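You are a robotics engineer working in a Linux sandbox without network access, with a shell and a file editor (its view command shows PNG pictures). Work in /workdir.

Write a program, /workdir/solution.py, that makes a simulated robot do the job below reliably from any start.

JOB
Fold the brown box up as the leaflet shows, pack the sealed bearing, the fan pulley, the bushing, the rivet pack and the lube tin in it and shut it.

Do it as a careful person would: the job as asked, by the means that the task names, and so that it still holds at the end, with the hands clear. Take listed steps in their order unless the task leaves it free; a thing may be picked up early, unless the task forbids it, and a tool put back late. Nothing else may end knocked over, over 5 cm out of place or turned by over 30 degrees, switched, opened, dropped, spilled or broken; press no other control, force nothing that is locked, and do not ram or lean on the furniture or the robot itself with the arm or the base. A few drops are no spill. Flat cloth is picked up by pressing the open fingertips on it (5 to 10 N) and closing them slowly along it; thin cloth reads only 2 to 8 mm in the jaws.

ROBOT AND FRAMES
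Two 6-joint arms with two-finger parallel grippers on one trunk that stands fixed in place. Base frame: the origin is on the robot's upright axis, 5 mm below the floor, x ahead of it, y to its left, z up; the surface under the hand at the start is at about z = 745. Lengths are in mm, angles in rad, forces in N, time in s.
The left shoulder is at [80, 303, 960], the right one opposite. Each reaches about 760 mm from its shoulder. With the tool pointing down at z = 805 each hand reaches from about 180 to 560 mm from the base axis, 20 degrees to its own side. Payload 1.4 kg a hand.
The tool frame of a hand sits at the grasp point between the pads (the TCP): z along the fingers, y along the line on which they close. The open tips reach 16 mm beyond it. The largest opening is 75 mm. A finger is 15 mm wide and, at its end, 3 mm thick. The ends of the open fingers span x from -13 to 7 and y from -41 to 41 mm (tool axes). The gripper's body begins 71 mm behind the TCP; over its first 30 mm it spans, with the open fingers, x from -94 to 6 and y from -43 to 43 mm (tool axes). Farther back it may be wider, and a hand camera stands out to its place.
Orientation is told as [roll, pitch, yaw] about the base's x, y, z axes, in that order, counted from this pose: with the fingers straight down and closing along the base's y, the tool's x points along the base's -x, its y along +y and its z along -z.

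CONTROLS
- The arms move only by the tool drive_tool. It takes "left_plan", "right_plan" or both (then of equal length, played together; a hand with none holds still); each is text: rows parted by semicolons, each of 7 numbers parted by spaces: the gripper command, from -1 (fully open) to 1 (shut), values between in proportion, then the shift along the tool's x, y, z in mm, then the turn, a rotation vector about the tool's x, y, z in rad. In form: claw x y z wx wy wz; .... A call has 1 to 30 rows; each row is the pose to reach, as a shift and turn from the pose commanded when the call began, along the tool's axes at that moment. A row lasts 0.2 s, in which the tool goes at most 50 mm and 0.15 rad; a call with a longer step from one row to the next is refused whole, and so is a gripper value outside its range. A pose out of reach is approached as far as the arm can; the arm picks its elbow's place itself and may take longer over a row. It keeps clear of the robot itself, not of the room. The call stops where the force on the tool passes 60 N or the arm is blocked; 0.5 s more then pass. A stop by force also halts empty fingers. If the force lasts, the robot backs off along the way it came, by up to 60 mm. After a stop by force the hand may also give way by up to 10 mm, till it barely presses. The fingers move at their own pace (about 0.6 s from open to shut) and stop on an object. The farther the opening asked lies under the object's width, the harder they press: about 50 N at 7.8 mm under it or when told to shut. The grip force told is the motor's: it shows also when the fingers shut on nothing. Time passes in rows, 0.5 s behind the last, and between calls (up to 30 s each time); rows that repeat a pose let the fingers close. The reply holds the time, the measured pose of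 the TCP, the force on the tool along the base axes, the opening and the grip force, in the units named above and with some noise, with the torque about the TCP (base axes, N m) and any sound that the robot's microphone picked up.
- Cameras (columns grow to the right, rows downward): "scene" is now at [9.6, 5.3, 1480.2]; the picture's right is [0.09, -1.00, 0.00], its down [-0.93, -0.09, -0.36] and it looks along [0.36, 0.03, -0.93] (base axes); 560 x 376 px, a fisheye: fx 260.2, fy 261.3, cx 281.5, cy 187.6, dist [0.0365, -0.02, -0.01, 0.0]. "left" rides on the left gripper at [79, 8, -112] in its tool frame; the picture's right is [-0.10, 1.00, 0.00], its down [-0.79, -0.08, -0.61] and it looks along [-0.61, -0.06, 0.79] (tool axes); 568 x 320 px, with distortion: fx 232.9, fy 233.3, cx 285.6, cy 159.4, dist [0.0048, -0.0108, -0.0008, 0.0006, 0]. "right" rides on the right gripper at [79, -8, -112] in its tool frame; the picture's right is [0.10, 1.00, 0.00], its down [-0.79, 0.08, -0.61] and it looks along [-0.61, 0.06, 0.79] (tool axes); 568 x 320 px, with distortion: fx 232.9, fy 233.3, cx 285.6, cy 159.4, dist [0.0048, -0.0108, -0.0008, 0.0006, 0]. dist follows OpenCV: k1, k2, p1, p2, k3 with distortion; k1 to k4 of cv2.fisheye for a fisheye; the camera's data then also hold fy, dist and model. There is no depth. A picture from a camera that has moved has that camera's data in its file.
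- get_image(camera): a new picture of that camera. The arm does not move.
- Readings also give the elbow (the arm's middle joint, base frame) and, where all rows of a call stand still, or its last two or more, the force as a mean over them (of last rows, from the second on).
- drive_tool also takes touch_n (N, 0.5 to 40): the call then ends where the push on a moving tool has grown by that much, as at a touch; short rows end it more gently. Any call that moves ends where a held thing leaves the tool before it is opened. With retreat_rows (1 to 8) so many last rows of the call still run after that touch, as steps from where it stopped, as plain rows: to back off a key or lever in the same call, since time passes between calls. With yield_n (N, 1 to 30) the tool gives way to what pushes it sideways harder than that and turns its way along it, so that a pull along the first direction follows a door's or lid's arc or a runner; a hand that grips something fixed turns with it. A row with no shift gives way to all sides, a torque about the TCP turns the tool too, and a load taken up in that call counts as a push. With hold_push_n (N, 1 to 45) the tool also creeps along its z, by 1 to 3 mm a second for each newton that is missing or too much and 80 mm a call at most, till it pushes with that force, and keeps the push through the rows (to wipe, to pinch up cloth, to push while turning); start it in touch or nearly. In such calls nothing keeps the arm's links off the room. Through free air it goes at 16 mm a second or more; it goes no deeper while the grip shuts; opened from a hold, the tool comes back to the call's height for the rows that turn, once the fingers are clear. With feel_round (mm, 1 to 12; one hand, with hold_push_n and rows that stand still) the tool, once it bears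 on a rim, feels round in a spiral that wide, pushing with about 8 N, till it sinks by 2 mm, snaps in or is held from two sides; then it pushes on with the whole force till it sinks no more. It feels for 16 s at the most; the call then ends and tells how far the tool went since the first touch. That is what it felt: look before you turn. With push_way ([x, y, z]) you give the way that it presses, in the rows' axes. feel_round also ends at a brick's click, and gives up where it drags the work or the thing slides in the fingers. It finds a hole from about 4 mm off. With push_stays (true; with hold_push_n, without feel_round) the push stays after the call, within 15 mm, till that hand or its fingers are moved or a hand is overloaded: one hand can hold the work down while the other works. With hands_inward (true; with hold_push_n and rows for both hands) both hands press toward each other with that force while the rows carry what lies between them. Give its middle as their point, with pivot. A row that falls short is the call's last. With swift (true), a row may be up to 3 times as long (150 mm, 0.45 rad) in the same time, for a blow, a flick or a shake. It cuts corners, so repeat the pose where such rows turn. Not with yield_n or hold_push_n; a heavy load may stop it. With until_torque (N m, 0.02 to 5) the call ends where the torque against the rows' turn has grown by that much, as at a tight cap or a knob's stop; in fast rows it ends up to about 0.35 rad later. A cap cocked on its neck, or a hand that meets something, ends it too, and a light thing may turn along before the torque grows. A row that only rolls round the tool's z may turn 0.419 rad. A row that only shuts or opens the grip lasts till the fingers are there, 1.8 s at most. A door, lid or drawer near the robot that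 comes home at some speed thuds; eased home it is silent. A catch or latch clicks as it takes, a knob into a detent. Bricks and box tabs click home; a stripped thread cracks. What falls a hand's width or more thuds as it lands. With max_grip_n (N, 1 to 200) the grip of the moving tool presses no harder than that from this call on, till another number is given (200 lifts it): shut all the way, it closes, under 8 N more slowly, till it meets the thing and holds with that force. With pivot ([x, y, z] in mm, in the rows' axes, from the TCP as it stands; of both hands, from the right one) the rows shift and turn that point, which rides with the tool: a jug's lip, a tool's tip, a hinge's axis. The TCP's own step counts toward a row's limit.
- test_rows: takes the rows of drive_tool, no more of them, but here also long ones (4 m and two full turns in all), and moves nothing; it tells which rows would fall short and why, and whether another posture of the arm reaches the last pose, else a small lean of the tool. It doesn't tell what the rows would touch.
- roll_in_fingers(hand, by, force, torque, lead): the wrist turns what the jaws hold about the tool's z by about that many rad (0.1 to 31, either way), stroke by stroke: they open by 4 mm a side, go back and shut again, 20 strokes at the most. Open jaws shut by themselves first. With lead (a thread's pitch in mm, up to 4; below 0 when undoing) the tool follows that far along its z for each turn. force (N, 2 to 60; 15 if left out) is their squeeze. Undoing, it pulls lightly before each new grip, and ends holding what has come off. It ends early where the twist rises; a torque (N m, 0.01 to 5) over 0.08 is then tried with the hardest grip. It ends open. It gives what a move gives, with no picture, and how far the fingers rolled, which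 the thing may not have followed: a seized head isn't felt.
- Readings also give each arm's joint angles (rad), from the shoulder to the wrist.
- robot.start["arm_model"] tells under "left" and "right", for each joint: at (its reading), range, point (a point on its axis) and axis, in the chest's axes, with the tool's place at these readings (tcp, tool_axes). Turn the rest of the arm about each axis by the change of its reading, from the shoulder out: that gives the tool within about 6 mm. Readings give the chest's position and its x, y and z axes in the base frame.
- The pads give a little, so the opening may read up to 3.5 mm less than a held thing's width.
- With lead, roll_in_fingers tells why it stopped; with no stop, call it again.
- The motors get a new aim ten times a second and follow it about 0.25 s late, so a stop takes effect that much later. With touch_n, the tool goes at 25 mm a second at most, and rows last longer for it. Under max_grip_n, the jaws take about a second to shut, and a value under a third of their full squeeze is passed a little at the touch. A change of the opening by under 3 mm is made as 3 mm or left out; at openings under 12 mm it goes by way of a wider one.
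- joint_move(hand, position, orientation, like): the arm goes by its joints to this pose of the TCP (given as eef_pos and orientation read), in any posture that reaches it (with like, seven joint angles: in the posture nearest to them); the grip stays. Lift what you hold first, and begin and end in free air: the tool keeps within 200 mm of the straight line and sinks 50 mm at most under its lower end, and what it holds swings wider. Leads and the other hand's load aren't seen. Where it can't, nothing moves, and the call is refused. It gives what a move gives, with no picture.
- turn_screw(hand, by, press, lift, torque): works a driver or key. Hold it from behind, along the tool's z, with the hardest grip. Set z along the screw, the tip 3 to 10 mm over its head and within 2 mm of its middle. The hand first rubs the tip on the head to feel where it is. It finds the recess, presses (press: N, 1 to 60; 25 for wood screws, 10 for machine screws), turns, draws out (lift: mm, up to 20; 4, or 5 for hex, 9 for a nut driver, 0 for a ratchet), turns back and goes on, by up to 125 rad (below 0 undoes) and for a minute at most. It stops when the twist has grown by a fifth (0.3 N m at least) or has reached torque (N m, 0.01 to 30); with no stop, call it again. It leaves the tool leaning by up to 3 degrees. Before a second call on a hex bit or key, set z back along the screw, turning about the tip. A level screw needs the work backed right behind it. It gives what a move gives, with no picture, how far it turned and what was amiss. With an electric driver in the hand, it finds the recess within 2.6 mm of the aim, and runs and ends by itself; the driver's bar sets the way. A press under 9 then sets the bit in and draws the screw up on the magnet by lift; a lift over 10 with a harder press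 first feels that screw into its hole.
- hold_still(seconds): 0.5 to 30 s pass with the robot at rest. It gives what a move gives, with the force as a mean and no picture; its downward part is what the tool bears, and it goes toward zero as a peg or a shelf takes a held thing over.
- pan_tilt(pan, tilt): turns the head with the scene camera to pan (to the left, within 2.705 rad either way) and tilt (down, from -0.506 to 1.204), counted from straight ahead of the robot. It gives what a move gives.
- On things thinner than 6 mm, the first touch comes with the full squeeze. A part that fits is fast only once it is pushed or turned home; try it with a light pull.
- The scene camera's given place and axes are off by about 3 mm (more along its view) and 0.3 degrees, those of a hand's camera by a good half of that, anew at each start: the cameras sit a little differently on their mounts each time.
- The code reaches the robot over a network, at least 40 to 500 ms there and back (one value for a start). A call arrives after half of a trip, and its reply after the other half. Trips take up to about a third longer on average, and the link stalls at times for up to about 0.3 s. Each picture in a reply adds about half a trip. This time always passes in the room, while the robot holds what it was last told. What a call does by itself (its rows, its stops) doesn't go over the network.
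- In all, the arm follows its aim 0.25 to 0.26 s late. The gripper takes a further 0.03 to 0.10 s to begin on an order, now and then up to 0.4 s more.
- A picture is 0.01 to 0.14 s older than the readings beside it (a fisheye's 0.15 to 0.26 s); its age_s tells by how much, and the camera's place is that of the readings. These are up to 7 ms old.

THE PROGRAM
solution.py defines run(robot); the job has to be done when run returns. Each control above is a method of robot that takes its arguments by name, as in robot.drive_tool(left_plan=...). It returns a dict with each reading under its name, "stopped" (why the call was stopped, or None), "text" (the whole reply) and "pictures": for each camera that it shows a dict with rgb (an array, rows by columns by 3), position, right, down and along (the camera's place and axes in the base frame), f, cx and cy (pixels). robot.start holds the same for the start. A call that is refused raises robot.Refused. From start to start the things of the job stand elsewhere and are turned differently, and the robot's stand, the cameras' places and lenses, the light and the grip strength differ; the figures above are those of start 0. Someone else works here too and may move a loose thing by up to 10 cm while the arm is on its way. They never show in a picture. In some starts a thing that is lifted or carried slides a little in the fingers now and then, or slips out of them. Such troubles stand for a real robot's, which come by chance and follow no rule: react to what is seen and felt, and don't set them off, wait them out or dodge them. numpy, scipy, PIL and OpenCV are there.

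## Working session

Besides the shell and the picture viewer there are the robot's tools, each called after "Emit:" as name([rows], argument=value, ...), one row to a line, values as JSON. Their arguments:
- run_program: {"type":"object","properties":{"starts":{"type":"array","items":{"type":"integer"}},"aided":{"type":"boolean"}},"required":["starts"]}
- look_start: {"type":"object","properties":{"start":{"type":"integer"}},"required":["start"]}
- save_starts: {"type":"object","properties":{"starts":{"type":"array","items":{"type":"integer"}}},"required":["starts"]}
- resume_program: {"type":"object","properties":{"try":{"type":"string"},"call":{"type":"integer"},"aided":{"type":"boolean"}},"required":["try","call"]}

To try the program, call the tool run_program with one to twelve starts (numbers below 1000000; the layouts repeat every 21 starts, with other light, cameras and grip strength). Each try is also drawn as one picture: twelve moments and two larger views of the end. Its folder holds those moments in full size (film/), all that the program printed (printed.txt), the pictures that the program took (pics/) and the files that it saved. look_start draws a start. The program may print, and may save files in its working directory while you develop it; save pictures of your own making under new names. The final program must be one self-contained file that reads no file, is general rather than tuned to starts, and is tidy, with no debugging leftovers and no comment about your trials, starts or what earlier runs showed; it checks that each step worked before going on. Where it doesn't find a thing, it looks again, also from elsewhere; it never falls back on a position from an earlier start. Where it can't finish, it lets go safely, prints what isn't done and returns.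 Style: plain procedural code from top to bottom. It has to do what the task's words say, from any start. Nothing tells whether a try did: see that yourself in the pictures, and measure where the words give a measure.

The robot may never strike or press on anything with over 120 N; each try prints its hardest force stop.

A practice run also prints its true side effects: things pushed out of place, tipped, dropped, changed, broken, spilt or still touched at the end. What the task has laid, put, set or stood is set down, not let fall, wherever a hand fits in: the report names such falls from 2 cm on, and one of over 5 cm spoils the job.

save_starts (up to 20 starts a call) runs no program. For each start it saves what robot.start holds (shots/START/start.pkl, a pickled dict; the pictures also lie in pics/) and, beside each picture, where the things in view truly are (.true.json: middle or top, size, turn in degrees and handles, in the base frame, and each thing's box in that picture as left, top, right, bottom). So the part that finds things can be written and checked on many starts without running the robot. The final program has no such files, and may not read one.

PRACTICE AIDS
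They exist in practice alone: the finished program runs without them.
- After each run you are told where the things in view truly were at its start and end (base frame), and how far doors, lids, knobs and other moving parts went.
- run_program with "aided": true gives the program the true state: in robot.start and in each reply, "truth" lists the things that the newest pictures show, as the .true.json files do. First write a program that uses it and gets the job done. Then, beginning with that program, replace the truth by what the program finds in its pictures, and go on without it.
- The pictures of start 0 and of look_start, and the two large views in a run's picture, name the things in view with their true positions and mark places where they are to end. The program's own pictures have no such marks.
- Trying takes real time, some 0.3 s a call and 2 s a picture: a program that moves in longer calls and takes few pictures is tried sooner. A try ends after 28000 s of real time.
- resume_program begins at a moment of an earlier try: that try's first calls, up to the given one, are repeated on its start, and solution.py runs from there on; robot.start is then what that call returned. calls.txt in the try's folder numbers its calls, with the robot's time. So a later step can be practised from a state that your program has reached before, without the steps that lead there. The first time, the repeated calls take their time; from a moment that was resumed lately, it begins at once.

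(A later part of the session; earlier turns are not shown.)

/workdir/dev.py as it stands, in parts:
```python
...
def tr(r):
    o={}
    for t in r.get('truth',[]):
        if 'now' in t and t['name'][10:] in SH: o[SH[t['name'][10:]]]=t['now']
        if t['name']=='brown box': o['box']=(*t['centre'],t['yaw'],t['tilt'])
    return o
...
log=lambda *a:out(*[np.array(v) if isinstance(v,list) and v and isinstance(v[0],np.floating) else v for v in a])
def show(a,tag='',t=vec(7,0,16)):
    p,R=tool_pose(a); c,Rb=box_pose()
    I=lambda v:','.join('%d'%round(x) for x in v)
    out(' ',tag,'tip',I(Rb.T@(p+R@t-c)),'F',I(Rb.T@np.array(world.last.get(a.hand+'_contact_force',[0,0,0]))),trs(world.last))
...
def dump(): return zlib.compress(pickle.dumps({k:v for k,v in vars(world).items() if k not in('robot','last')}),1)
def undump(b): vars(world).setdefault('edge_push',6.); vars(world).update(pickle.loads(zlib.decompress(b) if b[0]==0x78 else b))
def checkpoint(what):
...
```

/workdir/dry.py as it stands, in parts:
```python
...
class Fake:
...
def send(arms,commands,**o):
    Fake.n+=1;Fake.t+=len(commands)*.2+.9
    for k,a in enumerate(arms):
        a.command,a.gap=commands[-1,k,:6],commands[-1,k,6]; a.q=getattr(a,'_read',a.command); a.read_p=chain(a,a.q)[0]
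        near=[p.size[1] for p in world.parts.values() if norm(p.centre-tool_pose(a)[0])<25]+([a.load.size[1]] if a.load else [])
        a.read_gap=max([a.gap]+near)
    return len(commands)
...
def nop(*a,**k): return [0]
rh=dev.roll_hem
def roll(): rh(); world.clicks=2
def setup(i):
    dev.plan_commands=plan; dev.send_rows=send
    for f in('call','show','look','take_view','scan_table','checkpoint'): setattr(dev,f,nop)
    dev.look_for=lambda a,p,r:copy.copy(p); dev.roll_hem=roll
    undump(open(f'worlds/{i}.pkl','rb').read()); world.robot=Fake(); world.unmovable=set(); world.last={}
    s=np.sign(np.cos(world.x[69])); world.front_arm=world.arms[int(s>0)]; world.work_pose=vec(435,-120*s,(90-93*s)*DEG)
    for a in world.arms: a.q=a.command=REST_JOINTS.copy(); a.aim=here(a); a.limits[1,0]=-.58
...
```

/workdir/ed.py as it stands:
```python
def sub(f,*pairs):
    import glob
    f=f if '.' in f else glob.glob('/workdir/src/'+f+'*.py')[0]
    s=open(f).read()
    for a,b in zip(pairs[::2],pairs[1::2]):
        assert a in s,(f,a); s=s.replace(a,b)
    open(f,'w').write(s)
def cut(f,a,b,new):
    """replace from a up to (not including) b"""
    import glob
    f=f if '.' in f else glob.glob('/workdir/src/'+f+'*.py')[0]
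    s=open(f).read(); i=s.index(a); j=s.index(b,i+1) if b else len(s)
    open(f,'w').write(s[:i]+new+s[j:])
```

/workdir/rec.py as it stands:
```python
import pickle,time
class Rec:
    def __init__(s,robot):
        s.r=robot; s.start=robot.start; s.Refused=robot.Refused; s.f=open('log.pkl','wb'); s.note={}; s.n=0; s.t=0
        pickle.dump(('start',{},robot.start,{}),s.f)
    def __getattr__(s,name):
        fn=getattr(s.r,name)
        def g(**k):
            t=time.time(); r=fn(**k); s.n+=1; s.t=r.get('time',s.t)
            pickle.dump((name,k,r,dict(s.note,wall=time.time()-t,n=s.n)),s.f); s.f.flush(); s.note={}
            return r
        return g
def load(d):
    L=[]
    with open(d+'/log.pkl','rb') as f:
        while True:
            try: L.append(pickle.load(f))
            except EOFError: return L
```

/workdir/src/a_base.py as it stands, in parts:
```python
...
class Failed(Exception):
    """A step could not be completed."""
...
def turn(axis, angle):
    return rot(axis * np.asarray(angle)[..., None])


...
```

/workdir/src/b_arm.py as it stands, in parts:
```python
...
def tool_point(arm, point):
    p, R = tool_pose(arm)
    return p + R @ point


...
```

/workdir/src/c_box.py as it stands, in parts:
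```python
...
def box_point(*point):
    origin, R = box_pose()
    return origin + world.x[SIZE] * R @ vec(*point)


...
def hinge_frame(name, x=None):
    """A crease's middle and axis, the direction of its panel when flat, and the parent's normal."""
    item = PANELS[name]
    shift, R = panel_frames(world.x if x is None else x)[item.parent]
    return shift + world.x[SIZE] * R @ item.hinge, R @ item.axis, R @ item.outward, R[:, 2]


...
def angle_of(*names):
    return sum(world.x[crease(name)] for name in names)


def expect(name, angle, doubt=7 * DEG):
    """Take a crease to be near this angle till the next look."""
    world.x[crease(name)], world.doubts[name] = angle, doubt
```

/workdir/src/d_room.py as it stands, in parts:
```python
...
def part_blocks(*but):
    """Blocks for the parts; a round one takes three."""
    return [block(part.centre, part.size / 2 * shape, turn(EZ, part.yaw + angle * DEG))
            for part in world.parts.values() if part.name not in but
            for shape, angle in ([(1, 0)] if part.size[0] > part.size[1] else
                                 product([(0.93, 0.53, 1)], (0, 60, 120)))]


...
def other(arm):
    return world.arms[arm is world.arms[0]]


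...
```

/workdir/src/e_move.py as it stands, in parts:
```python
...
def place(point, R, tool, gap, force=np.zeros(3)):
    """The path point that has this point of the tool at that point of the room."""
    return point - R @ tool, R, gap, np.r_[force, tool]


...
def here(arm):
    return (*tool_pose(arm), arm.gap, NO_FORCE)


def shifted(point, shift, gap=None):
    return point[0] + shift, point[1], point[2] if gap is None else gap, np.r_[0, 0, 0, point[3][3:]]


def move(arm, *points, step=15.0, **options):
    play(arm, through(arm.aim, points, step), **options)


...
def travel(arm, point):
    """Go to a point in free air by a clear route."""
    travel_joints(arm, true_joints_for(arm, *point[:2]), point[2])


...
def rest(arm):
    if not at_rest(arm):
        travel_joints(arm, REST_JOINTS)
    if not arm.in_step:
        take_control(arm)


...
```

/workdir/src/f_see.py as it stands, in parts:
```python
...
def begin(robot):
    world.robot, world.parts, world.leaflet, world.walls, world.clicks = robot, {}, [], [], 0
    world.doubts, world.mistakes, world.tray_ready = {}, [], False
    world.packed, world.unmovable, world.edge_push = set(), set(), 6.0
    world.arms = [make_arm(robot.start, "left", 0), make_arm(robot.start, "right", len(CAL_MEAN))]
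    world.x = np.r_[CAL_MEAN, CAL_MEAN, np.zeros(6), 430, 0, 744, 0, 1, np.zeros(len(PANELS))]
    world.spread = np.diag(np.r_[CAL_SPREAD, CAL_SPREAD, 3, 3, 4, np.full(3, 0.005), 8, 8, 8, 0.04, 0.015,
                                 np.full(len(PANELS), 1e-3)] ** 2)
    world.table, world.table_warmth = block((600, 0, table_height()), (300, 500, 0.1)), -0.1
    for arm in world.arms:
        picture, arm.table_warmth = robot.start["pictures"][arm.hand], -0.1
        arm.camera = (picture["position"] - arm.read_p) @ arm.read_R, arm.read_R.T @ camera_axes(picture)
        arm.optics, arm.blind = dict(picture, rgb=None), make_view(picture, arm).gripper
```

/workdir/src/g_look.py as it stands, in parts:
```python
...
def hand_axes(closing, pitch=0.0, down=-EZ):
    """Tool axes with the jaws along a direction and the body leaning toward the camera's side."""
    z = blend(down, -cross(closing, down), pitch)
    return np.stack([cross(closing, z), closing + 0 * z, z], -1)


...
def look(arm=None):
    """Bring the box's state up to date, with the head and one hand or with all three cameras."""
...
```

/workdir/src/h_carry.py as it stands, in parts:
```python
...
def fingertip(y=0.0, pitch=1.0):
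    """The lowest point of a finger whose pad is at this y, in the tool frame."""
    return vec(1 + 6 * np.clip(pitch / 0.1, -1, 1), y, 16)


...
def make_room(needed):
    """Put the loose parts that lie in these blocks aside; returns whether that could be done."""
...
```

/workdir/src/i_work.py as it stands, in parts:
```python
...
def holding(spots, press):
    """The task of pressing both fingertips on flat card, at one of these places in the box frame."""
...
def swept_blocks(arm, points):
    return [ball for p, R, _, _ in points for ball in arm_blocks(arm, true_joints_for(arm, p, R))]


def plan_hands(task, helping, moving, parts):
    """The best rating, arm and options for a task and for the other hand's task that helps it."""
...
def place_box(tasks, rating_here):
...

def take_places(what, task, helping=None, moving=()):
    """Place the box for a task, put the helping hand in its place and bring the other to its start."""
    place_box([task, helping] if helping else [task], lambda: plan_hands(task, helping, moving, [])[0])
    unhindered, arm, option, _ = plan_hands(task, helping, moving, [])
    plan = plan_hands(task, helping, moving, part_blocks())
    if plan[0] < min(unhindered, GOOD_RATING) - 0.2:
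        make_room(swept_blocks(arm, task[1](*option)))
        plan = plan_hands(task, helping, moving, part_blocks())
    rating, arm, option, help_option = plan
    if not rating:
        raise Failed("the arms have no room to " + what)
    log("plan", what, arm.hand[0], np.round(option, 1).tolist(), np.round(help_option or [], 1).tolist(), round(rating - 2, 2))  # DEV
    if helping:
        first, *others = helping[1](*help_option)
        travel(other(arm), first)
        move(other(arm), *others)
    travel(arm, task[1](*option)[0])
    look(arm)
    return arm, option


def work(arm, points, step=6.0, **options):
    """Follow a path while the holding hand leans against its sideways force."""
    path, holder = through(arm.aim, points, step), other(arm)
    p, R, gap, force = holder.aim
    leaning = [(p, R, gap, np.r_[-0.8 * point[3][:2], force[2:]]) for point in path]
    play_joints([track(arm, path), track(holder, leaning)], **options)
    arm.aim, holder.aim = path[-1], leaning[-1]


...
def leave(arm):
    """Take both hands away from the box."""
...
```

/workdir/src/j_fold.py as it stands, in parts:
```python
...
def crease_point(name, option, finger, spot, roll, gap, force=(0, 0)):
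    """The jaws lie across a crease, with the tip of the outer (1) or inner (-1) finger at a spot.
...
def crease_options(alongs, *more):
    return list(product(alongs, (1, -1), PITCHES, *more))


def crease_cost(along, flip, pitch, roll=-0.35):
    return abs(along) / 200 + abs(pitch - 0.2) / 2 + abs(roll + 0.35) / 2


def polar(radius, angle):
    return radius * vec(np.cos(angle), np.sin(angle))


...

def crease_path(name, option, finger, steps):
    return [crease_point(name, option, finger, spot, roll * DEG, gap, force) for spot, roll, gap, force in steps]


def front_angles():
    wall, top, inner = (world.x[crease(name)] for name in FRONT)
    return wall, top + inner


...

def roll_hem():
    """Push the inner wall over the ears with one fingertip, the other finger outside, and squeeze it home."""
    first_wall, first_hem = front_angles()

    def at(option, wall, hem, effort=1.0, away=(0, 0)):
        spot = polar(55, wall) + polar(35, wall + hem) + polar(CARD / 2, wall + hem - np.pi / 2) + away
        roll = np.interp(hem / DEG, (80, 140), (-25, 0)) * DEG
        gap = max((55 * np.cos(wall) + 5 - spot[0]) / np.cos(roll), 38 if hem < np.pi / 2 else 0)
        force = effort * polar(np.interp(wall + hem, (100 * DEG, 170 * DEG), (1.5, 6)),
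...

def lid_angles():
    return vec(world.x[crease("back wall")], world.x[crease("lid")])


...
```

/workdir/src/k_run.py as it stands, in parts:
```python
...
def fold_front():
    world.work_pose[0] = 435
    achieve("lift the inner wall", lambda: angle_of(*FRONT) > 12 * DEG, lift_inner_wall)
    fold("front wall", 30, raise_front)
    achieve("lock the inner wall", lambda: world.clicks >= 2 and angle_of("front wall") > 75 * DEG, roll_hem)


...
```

Emit:
resume_program(try="049_start39", call=351, aided=true)

```text
start 39: the program ran to its end; ended at 802 s after 19 calls; force stops 0; side effects: spares box is still touched; spares box front is still touched; spares box roll is still touched; spares box inner is still touched; spares box right side is still touched; picture: runs/055_start39/film.png
truly, at the start (base frame, mm): brown box middle [380.0, -100.0, 742.0], turned 5.0 degrees; sealed bearing middle [631.0, -260.0, 748.0], turned 115.0 degrees; brown box inside top [380.0, -98.0, 743.0], turned 5.0 degrees; fan pulley middle [410.0, -363.0, 751.0], turned 34.0 degrees; bushing middle [295.0, -346.0, 749.0], turned -121.0 degrees; rivet pack middle [462.0, 314.0, 750.0], turned -128.0 degrees; lube tin middle [443.0, 445.0, 750.0], turned -180.0 degrees; brown box lid middle [361.0, 125.0, 742.0], turned to 0.0 degrees (shut 90.0, open 0.0); brown box left lid wing middle [246.0, 119.0, 742.0], turned to 0.0 degrees (shut 90.0, open 0.0); brown box back wall middle [371.0, 15.0, 742.0], turned to -0.0 degrees (shut 90.0, open 0.0); brown box left back ear middle [246.0, 4.0, 742.0], turned to 0.0 degrees (shut 90.0, open 0.0); brown box lid flap middle [352.0, 231.0, 742.0], turned to 0.0 degrees (shut 90.0, open 0.0); brown box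 right lid wing middle [476.0, 138.0, 742.0], turned to 0.0 degrees (shut 90.0, open 0.0); brown box right back ear middle [496.0, 25.0, 742.0], turned to 0.0 degrees (shut 90.0, open 0.0); brown box left side middle [255.0, -111.0, 742.0], turned to 0.0 degrees (shut 90.0, open 0.0); brown box right side middle [506.0, -90.0, 742.0], turned to 0.0 degrees (shut 90.0, open 0.0)
truly, at the end (base frame, mm): brown box middle [446.0, -77.0, 742.0], turned -4.0 degrees; sealed bearing middle [631.0, -260.0, 748.0], turned 115.0 degrees; brown box inside top [446.0, -75.0, 743.0], turned -4.0 degrees; fan pulley middle [410.0, -363.0, 751.0], turned 34.0 degrees; rivet pack middle [462.0, 314.0, 750.0], turned -128.0 degrees; lube tin middle [443.0, 445.0, 750.0], turned -180.0 degrees; brown box front wall middle [439.0, -168.0, 766.0], turned to 90.7 degrees (shut 90.0, open 0.0); brown box inner wall middle [439.0, -162.0, 770.0], turned to 123.4 degrees (shut 90.0, open 0.0); brown box wall top middle [439.0, -165.0, 792.0], turned to 55.7 degrees (shut 90.0, open 0.0); brown box right front ear middle [512.0, -170.0, 767.0], turned to 90.0 degrees (shut 90.0, open 0.0); brown box left front ear middle [366.0, -160.0, 767.0], turned to 90.0 degrees (shut 90.0, open 0.0); brown box right side middle [548.0, -84.0, 766.0], turned to 87.8 degrees (shut 90.0, open 0.0); brown box left side middle [343.0, -69.0, 766.0], turned to 87.9 degrees (shut 90.0, open 0.0); brown box right back ear middle [527.0, 4.0, 767.0], turned to 93.4 degrees (shut 90.0, open 0.0); brown box left back ear middle [377.0, 17.0, 767.0], turned to 90.1 degrees (shut 90.0, open 0.0); brown box back wall middle [454.0, 39.0, 742.0], turned to 0.0 degrees (shut 90.0, open 0.0)
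truly, parts that move: brown box lid turns from 90 (shut) to 0 (open) degrees: 0 at the start, 0 to 2.3 on the way, -0 at the end; brown box left lid wing turns from 90 (shut) to 0 (open) degrees: 0 at the start, 0 to 0 on the way, 0 at the end; brown box back wall turns from 90 (shut) to 0 (open) degrees: -0 at the start, -1.3 to 1.7 on the way, 0 at the end; brown box left back ear turns from 90 (shut) to 0 (open) degrees: 0 at the start, -5.2 to 154.6 on the way, 90.1 at the end; brown box lid flap turns from 90 (shut) to 0 (open) degrees: 0 at the start, 0 to 0.1 on the way, 0.1 at the end; brown box right lid wing turns from 90 (shut) to 0 (open) degrees: 0 at the start, 0 to 0.3 on the way, 0.3 at the end; brown box right back ear turns from 90 (shut) to 0 (open) degrees: 0 at the start, -6.1 to 158.4 on the way, 93.4 at the end; brown box left side turns from 90 (shut) to 0 (open) degrees: 0 at the start, 0 to 137 on the way, 87.9 at the end
EXC Failed("a pose is out of the right arm's reach") ['run:31', 'move:145', 'play:110', 'track:104']
```

```bash
cd /workdir && cat runs/055_start39/log.txt
```

```text
plan roll the inner wall over r [-15.0,-1.0,0.0] [-30.0,50.0,0.5,0.6] 0.71
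L356 0.90 Ls77 Rs78(81) Lfe84 Rfe86 Lbe87(90) Rbe93 F48(45) T0(4) I19 @427,-117,-2 err3,-9,0,0
a tip [16. 78.3] gap 38.6 0.1 F [-1. 3.] [90.6,7.0,23.3,76.2,None] (424.0,-108.0,742.0,-2.0,0)
b tip [30.4 52.7] gap 39.2 0.8 F [-1. 11.] [91.0,16.1,78.7,79.1,None] (424.0,-108.0,742.0,-2.0,0)
c tip [29.7 47.2] gap 39.2 0.2 F [-2. 20.] [90.8,14.5,93.0,80.5,None] (424.0,-108.0,742.0,-2.0,0)
d tip [27.8 41.7] gap 33.5 0.6 F [-0. 26.] [90.7,18.1,102.5,82.2,None] (424.0,-108.0,742.0,-2.0,0)
e tip [33.5 26.2] gap 31.3 5.4 F [2. 19.] [89.3,24.5,112.3,84.1,None] (424.0,-108.0,742.0,-2.0,0)
squeeze tip [11.4 21.6] gap 8.4 50.2 F [5. 12.] [90.6,54.9,123.5,87.5,None] (424.0,-108.0,742.0,-2.0,0)
alone tip [10.2 21.2] gap 8.1 48.9 F [3. 15.] [90.6,58.5,120.8,87.8,87.8] (424.0,-108.0,744.0,-2.0,1)
r10 tip [12.3 1.7] gap 15.1 9.0 F [-1. 4.] [90.5,52.9,121.3,87.6,87.6] (424.0,-111.0,742.0,-3.0,0)
r20 tip [21.6 1.5] gap 20.2 10.7 F [-3. 8.] [90.5,53.6,121.1,87.7,87.7] (429.0,-101.0,742.0,-2.0,0)
r30 tip [24.1 1.4] gap 24.6 13.2 F [-3. 13.] [90.6,55.9,121.1,87.8,87.8] (431.0,-96.0,742.0,-2.0,0)
r40 tip [24.9 1.4] gap 28.1 15.6 F [-7. 20.] [90.6,58.4,120.9,87.9,87.9] (435.0,-93.0,742.0,-3.0,0)
r50 tip [43.1 1. ] gap 31.3 15.8 F [-5. 19.] [90.7,55.7,123.4,87.9,87.8] (446.0,-77.0,742.0,-4.0,0)
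EXC Failed("a pose is out of the right arm's reach") ['run:31','move:145','play:110','track:104']
```

```bash
cd /workdir && cat > t7.py <<'EOF'
from dev import *
import rec
for d in sorted(glob.glob('runs/0[2-4]*')):
    if not os.path.exists(d+'/log.pkl'): continue
    L=rec.load(d); o=[]
    for n,k,r,note in L[1:]:
        t=tr(r)
        if t.get('T',0)+t.get('I',0)>160:
            s='%s/%s/%s'%(t.get('F'),t['T'],t['I'])+(' g%.0f'%max(r.get('left_grip_force',0),r.get('right_grip_force',0)))
            o.append(s+(' CLICK' if 'click' in str(r.get('heard')) else ''))
            if t['T']>76: break
    if len(o)>1: print(d,*o[-7:],sep=' | ')
EOF
python3 t7.py; python3 - <<'EOF'
import json
for t in json.load(open('/workdir/shots/0/pics/000_scene.true.json'))['things']:
    if 'inner' in t['name'] or 'top' in t['name']: print(t)
EOF
```

```text
runs/025_start18 | 90.5/59.2/120.2 g51 | 90.5/59.3/120.2 g0 | 90.5/59.3/120.2 g0 | 90.5/65.9/113.9 g51 | 90.5/65.9/113.9 g51 | 90.5/65.9/113.9 g0 | 90.5/65.5/114.4 g51
runs/026_start18 | 90.5/73.4/106.9 g0 | 90.5/73.4/106.9 g0 | 89.0/55.7/106.4 g3 | 88.9/55.7/106.4 g0 | 90.5/58.1/120.2 g34 | 90.5/58.1/120.2 g0 | 90.6/91.3/89.4 g33 CLICK
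runs/034_start18 | 90.5/58.1/121.3 g51 | 89.8/45.0/118.7 g4 | 90.6/52.7/124.4 g33 | 90.6/83.2/97.5 g33 CLICK
runs/037_start18 | 90.5/59.8/119.6 g51 | 89.7/47.7/117.0 g3 | 90.6/55.1/122.7 g32 | 90.6/81.2/99.3 g32 CLICK
runs/049_start39 | 90.5/51.9/122.8 g32 | 90.5/62.2/117.4 g32 | 90.5/62.2/117.4 g33 | -0.0/46.4/116.4 g39 | -0.0/49.2/122.7 g32 | -0.0/49.2/122.7 g31 | -0.0/45.9/124.7 g1
runs/049_start45 | 90.5/43.2/125.8 g46 | 90.6/46.2/125.3 g29 | 90.6/82.5/98.0 g34 CLICK
{'name': 'brown box wall top', 'centre': [490.0, -378.0, 746.0], 'moves': 'turns', 'axis': [-0.94, -0.34, 0.0], 'pivot': [489.0, -374.0, 746.0], 'now': -0.0, 'shut_open': [90.0, 0.0], 'box': [390, 122, 414, 170]}
{'name': 'brown box inner wall', 'centre': [500.0, -403.0, 746.0], 'handles': [[505.0, -418.0, 746.0]], 'moves': 'turns', 'axis': [-0.94, -0.34, 0.0], 'pivot': [492.0, -381.0, 746.0], 'now': 0.0, 'shut_open': [90.0, 0.0], 'box': [391, 120, 424, 170]}
```

```bash
cd /workdir
python3 - <<'EOF'
from ed import *
cut('i_work','def take_places(','def work(','''def plan_work(what, task, helping=None, moving=()):
    """The arm and the options for a task and its helping task, with the parts that hinder them put aside."""
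    unhindered, arm, option, _ = plan_hands(task, helping, moving, [])
    plan = plan_hands(task, helping, moving, part_blocks())
    if plan[0] < min(unhindered, GOOD_RATING) - 0.2:
        make_room(swept_blocks(arm, task[1](*option)))
        plan = plan_hands(task, helping, moving, part_blocks())
    if not plan[0]:
        raise Failed("the arms have no room to " + what)
    log("plan", what, plan[1].hand[0], np.round(plan[2], 1).tolist(), np.round(plan[3] or [], 1).tolist(), round(plan[0] - 2, 2))  # DEV
    return plan[1:]


def take_places(what, task, helping=None, moving=(), placed=False):
    """Place the box for a task, put the helping hand in its place and bring the other to its start."""
    if not placed:
        place_box([task, helping] if helping else [task], lambda: plan_hands(task, helping, moving, [])[0])
    arm, option, help_option = plan_work(what, task, helping, moving)
    if helping:
        first, *others = helping[1](*help_option)
        travel(other(arm), first)
        move(other(arm), *others)
    travel(arm, task[1](*option)[0])
    look(arm)
    return arm, option


''')
cut('j_fold','def roll_hem():','def lid_angles','''def hem_push(option, wall, hem, effort=1.0, away=(0, 0)):
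    """The inner fingertip pushes on the inner wall, and the outer finger is just outside the front wall."""
    spot = polar(55, wall) + polar(36, wall + hem) + polar(CARD / 2, wall + hem - np.pi / 2) + away
    roll = np.interp((wall + hem) / DEG, (165, 225), (-25, 0)) * DEG
    gap = max((55 * np.cos(wall) + 5 - spot[0]) / np.cos(roll), 38)
    force = effort * polar(np.interp((wall + hem) / DEG, (100, 170), (1.5, 6)),
                           min(wall + hem + 10 * DEG, np.pi) + np.pi / 2)
    return crease_point("front wall", option, -1, spot, roll, gap, force)


def hem_squeeze(option, gap=0.0):
    return crease_point("front wall", option, 0, (-3.5, 12), 0.0, gap, (0, -5))


def hem_keys(*option):
    return [hem_push(option, *front_angles(), 0, (15, lift)) for lift in (45, 5)] \\
        + [hem_push(option, np.pi / 2, np.pi / 2), hem_squeeze(option)]


def hem_clamp(option, gap, press=0.0):
    """The jaws lean in over the doubled front wall, the inner fingertip low on the inner wall."""
    roll = option[3]
    middle = (-8.5, 15) + polar(5 * np.cos(roll) + 17 * np.sin(roll), roll)
    return crease_point("front wall", option[:3], 0, middle, roll, gap, (0, -press))


def hem_press(option, press):
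    """The shut fingertips stand across the top of the front wall."""
    along, flip, _, twist = option
    hinge, axis, outward, up = hinge_frame("front wall")
    R = turn(up, twist) @ hand_axes(flip * outward)
    return place(hinge + along * axis - 5 * outward + 52 * up, R, vec(0, 0, 16), 0.0, -press * (up + 0.08 * outward))


CLAMPING = (crease_options((-60, -30, 0, 30, 60), vec(10, 25, 38) * DEG),
            lambda *option: [shifted(hem_clamp(option, 50.0), -55 * hem_clamp(option, 0)[1][:, 2]),
                             hem_clamp(option, 50.0), hem_clamp(option, 25.0, 4)],
            lambda along, flip, pitch, roll: abs(pitch - 0.2) / 4 + roll / 4)
PRESSING = (crease_options((-50, -25, 0, 25, 50), vec(-90, 90) * DEG),
            lambda *option: [hem_squeeze(option[:3]), shifted(hem_press(option, 0), 30 * EZ), hem_press(option, 45)],
            lambda *option: crease_cost(*option[:3]) / 2)


def roll_hem():
    """Push the inner wall down over the ears with one fingertip and squeeze it against the front wall."""
    first_wall, first_hem = front_angles()
    place_box([PRESSING, CLAMPING], lambda: min(
        plan_hands(PRESSING, CLAMPING, FRONT, [])[0],
        plan_hands((crease_options([0]), hem_keys, crease_cost), holding(FLOOR_SPOTS, 22), FRONT, [])[0]))
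    _, press, clamp = plan_work("lock the inner wall", PRESSING, CLAMPING, FRONT)
    arm, option = take_places("roll the inner wall over", (crease_options(press[:1]), hem_keys, crease_cost),
                              holding(FLOOR_SPOTS, 22), FRONT, placed=True)
    move(arm, hem_keys(*option)[1], step=10, free=True, max_grip_n=25)
    hems = np.maximum(np.linspace(55 * DEG, 120 * DEG, 13), first_hem)
    work(arm, [hem_push(option, *state) for state in np.linspace((first_wall, first_hem, 0.5), (82 * DEG, hems[0], 1), 8)]
         + [hem_push(option, 85 * DEG, hem, 1.3) for hem in hems], 9)
    for force in (14, 22, 30):
        work(arm, [crease_point("front wall", option, -1, spot, roll * DEG, 4.0 - spot[0], (1, -force))
                   for spot, roll in (((-36, 36), -8), ((-34, 22), -5), ((-30, 12), -2))], 3, hold=1)
        show(arm, "down %s" % arm.read_gap, fingertip(-option[1] * arm.read_gap / 2, option[2]))  # DEV
        if tool_point(arm, fingertip(0, option[2]))[2] < box_point(0, 0, 28)[2]:
            break
    work(arm, [hem_squeeze(option)], 3, max_grip_n=200, hold=8)
    show(arm, "squeeze %s" % arm.read_gap, fingertip(-option[1] * arm.read_gap / 2, option[2]))  # DEV
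    for name, angle in zip(FRONT, (90, 58, 120)):
        expect(name, angle * DEG, DEG)
    if 5 < arm.read_gap < 16:
        lock_hem(arm, press, clamp)
    else:
        move(arm, hem_squeeze(option, 75.0), shifted(hem_squeeze(option, 75.0), 75 * EZ), step=6)
    for name, angle in zip(FRONT, (90, 80, 100) if world.locked else (50, 38, 73)):
        expect(name, angle * DEG, DEG if world.locked else 7 * DEG)
    leave(arm)


def lock_hem(arm, press, clamp):
    """Hand the doubled wall over to the other hand, and press on its top till the tabs click."""
    helper, clicks = other(arm), world.clicks
    move(helper, shifted(helper.aim, 0), shifted(helper.aim, 70 * EZ), step=20)
    travel(helper, CLAMPING[1](*clamp)[0])
    for name in WALLS[:2] + ["left front ear", "right front ear"]:
        expect(name, 89 * DEG, DEG)
    look(helper)
    move(helper, hem_clamp(clamp, 50.0), step=8, free=True)
    move(helper, hem_clamp(clamp, 0.0), hold=5, max_grip_n=16)
    move(helper, hem_clamp(clamp, 0.0, 4))
    show(helper, "clamp %s" % [helper.read_gap, helper.read_grip], fingertip(-clamp[1] * helper.read_gap / 2, clamp[2]))  # DEV
    move(arm, shifted(here(arm), 0, 30.0), hold=3)
    move(arm, shifted(arm.aim, 65 * EZ), shifted(hem_press(press, 0), 30 * EZ, 75.0), hold=1)
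    look(arm)
    move(arm, shifted(hem_press(press, 0), 25 * EZ), hold=3, max_grip_n=20)
    move(arm, shifted(hem_press(press, 0), 4 * EZ), hem_press(press, 4), step=4)
    for force in (15, 22, 29, 36, 43, 50):
        move(arm, hem_press(press, force), hold=8)
        show(arm, "press %d" % force, vec(0, 0, 16))  # DEV
        world.locked = world.clicks - clicks >= 2
        if world.locked:
            break
    move(arm, hem_press(press, 0), shifted(hem_press(press, 0), 40 * EZ, 75.0))
    rest(arm)
    move(helper, hem_clamp(clamp, 55.0 if world.locked else 75.0), hold=3)
    move(helper, shifted(helper.aim, -55 * helper.aim[1][:, 2]), step=10)


''')
cut('j_fold','def crease_path(','def front_angles','')
sub('k_run','lambda: world.clicks >= 2 and angle_of("front wall") > 75 * DEG','lambda: world.locked and angle_of("front wall") > 75 * DEG')
sub('f_see','world.doubts, world.mistakes, world.tray_ready = {}, [], False','world.doubts, world.mistakes, world.locked, world.tray_ready = {}, [], False, False')
sub('dev.py',"vars(world).setdefault('edge_push',6.);","vars(world).setdefault('edge_push',6.); vars(world).setdefault('locked',False);")
sub('dry.py','''rh=dev.roll_hem
def roll(): rh(); world.clicks=2''','''rh=dev.lock_hem
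def roll(*a): rh(*a); world.locked=True''','dev.roll_hem=roll','dev.lock_hem=roll',"a.read_gap=max([a.gap]+near)","a.read_gap=max([a.gap,9*(angle_of('front wall')>.6)]+near); a.read_grip=10")
EOF
cat > t7.py <<'EOF'
import dry,time
from dry import *
setup(3); undump(open('runs/049_start39/ck_351.pkl','rb').read()); world.robot=Fake()
t=time.time(); dev.roll_hem(); print(time.time()-t)
EOF
python3 t7.py
```

```text
Traceback (most recent call last):
  File "/workdir/t7.py", line 4, in <module>
    t=time.time(); dev.roll_hem(); print(time.time()-t)
                   ~~~~~~~~~~~~^^
  File "/workdir/src/j_fold.py", line 248, in roll_hem
    _, press, clamp = plan_work("lock the inner wall", PRESSING, CLAMPING, FRONT)
                      ~~~~~~~~~^^^^^^^^^^^^^^^^^^^^^^^^^^^^^^^^^^^^^^^^^^^^^^^^^^
  File "/workdir/src/i_work.py", line 158, in plan_work
    raise Failed("the arms have no room to " + what)
dev.Failed: the arms have no room to lock the inner wall
```

```bash
cd /workdir && ls && wc -l src/*.py && cat exp.py && cat t7.py && cat solution.py
```

```text
__pycache__
cal0.py
cal1.py
data.py
dev.py
dry.py
ed.py
exp.py
exp_lid.py
exp_shut.py
flat0.py
geo.py
kin.py
lg.py
mkworlds.py
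mont.py
old
parts.py
pics
rec.py
runs
shots
solution.py
src
start0
sync.py
t1.py
t2.py
t3.py
t4.py
t5.py
t6.py
t7.py
t8.py
t9.py
tab.py
tips.py
top.py
v
worlds
    77 src/a_base.py
   135 src/b_arm.py
   118 src/c_box.py
   169 src/d_room.py
   227 src/e_move.py
   272 src/f_see.py
   188 src/g_find.py
   216 src/g_look.py
   279 src/h_carry.py
   209 src/i_work.py
   481 src/j_fold.py
    92 src/k_run.py
  2463 total
import dev
from dev import *
def run(rb):
    restore(rb,'049_start39',351)
    first_wall, first_hem = front_angles()
    def at(option, wall, hem, effort=1.0, away=(0, 0)):
        spot = polar(55, wall) + polar(35, wall + hem) + polar(CARD / 2, wall + hem - np.pi / 2) + away
        roll = np.interp(hem / DEG, (80, 140), (-25, 0)) * DEG
        gap = max((55 * np.cos(wall) + 5 - spot[0]) / np.cos(roll), 38 if hem < np.pi / 2 else 0)
        force = effort * polar(np.interp(wall + hem, (100 * DEG, 170 * DEG), (1.5, 6)), min(wall + hem + 10 * DEG, np.pi) + np.pi / 2)
        return crease_point("front wall", option, -1, spot, roll, gap, force)
    def keys(*option):
        return [at(option, first_wall, first_hem, 0, (15, 40)), at(option, first_wall, first_hem, 0, (15, 0)), at(option, np.pi / 2, np.pi / 2), at(option, np.pi / 2, 150 * DEG)]
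    arm, option = take_places("roll the inner wall over", ([(-15,-1,0.)], keys, crease_cost), holding(FLOOR_SPOTS, 25), FRONT)
    def S(tag):
        t=tr(world.last); p,R=tool_pose(arm); c,Rb=box_pose()
        out(tag,'tip',(Rb.T@(p+R@fingertip(-option[1]*arm.read_gap/2,option[2])-c)+[0,91.5,0])[1:],'gap',arm.read_gap,arm.read_grip,'F',(Rb.T@world.last[arm.hand+'_contact_force'])[1:].round(),[t.get(k) for k in('F','T','I','Ls','Rs')],t.get('box'))
    move(arm, keys(*option)[1], step=10, free=True, max_grip_n=25)
    work(arm, [at(option, *s) for s in np.linspace((first_wall, first_hem, 0.5), (80 * DEG, 55 * DEG, 1), 8)], 9); S('a')
    work(arm, [at(option, 83 * DEG, hem, 1.2) for hem in np.linspace(60 * DEG, 120 * DEG, 12)], 9); S('b')
    C=lambda f,*st:crease_path("front wall",option,f,list(st))
    work(arm, C(-1,((-34,36),-8,38,(1,-15))),2,hold=1); S('c')
    work(arm, C(-1,((-30,22),-5,34,(1,-18))),2,hold=1); S('d')
    work(arm, C(-1,((-26,12),-2,30,(1,-14))),2,hold=1); S('e')
    work(arm, C(1,((1.5,10),0,0,(0,-8))),3,max_grip_n=200,hold=5); S('squeeze')
    h=other(arm); move(h,shifted(h.aim,0),shifted(h.aim,70*EZ),step=20); rest(h); S('alone')
    for r in (10,20,30,40,50,58,64,70,75):
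        a=r*DEG; z=20; gap=9.9*np.cos(a)+(49-z)*np.sin(a)
        p,R,g,f=crease_point("front wall",option,-1,(-8.4,z),a,gap,(0,-min(10+r/3,28)))
        f[3:]=R.T@(crease_point("front wall",option,0,(-3,50),0,0)[0]-16*EZ-p)*[0,1,1]
        move(arm,(p,R,g,f),step=4,hold=3); S('r%d'%r)
        if world.clicks: break
    take_view(arm); take_view()
import dry,time
from dry import *
setup(3); undump(open('runs/049_start39/ck_351.pkl','rb').read()); world.robot=Fake()
t=time.time(); dev.roll_hem(); print(time.time()-t)
import sys,traceback
sys.path.insert(0,'/workdir')
import rec, exp, dev
def run(robot):
    dev.LOGF=open('log.txt','w')
    try: exp.run(rec.Rec(robot))
    except Exception as e:
        t=('EXC',repr(e),[f'{f.name}:{f.lineno}' for f in traceback.extract_tb(e.__traceback__)[1:]]); print(*t); dev.out(*t)
```

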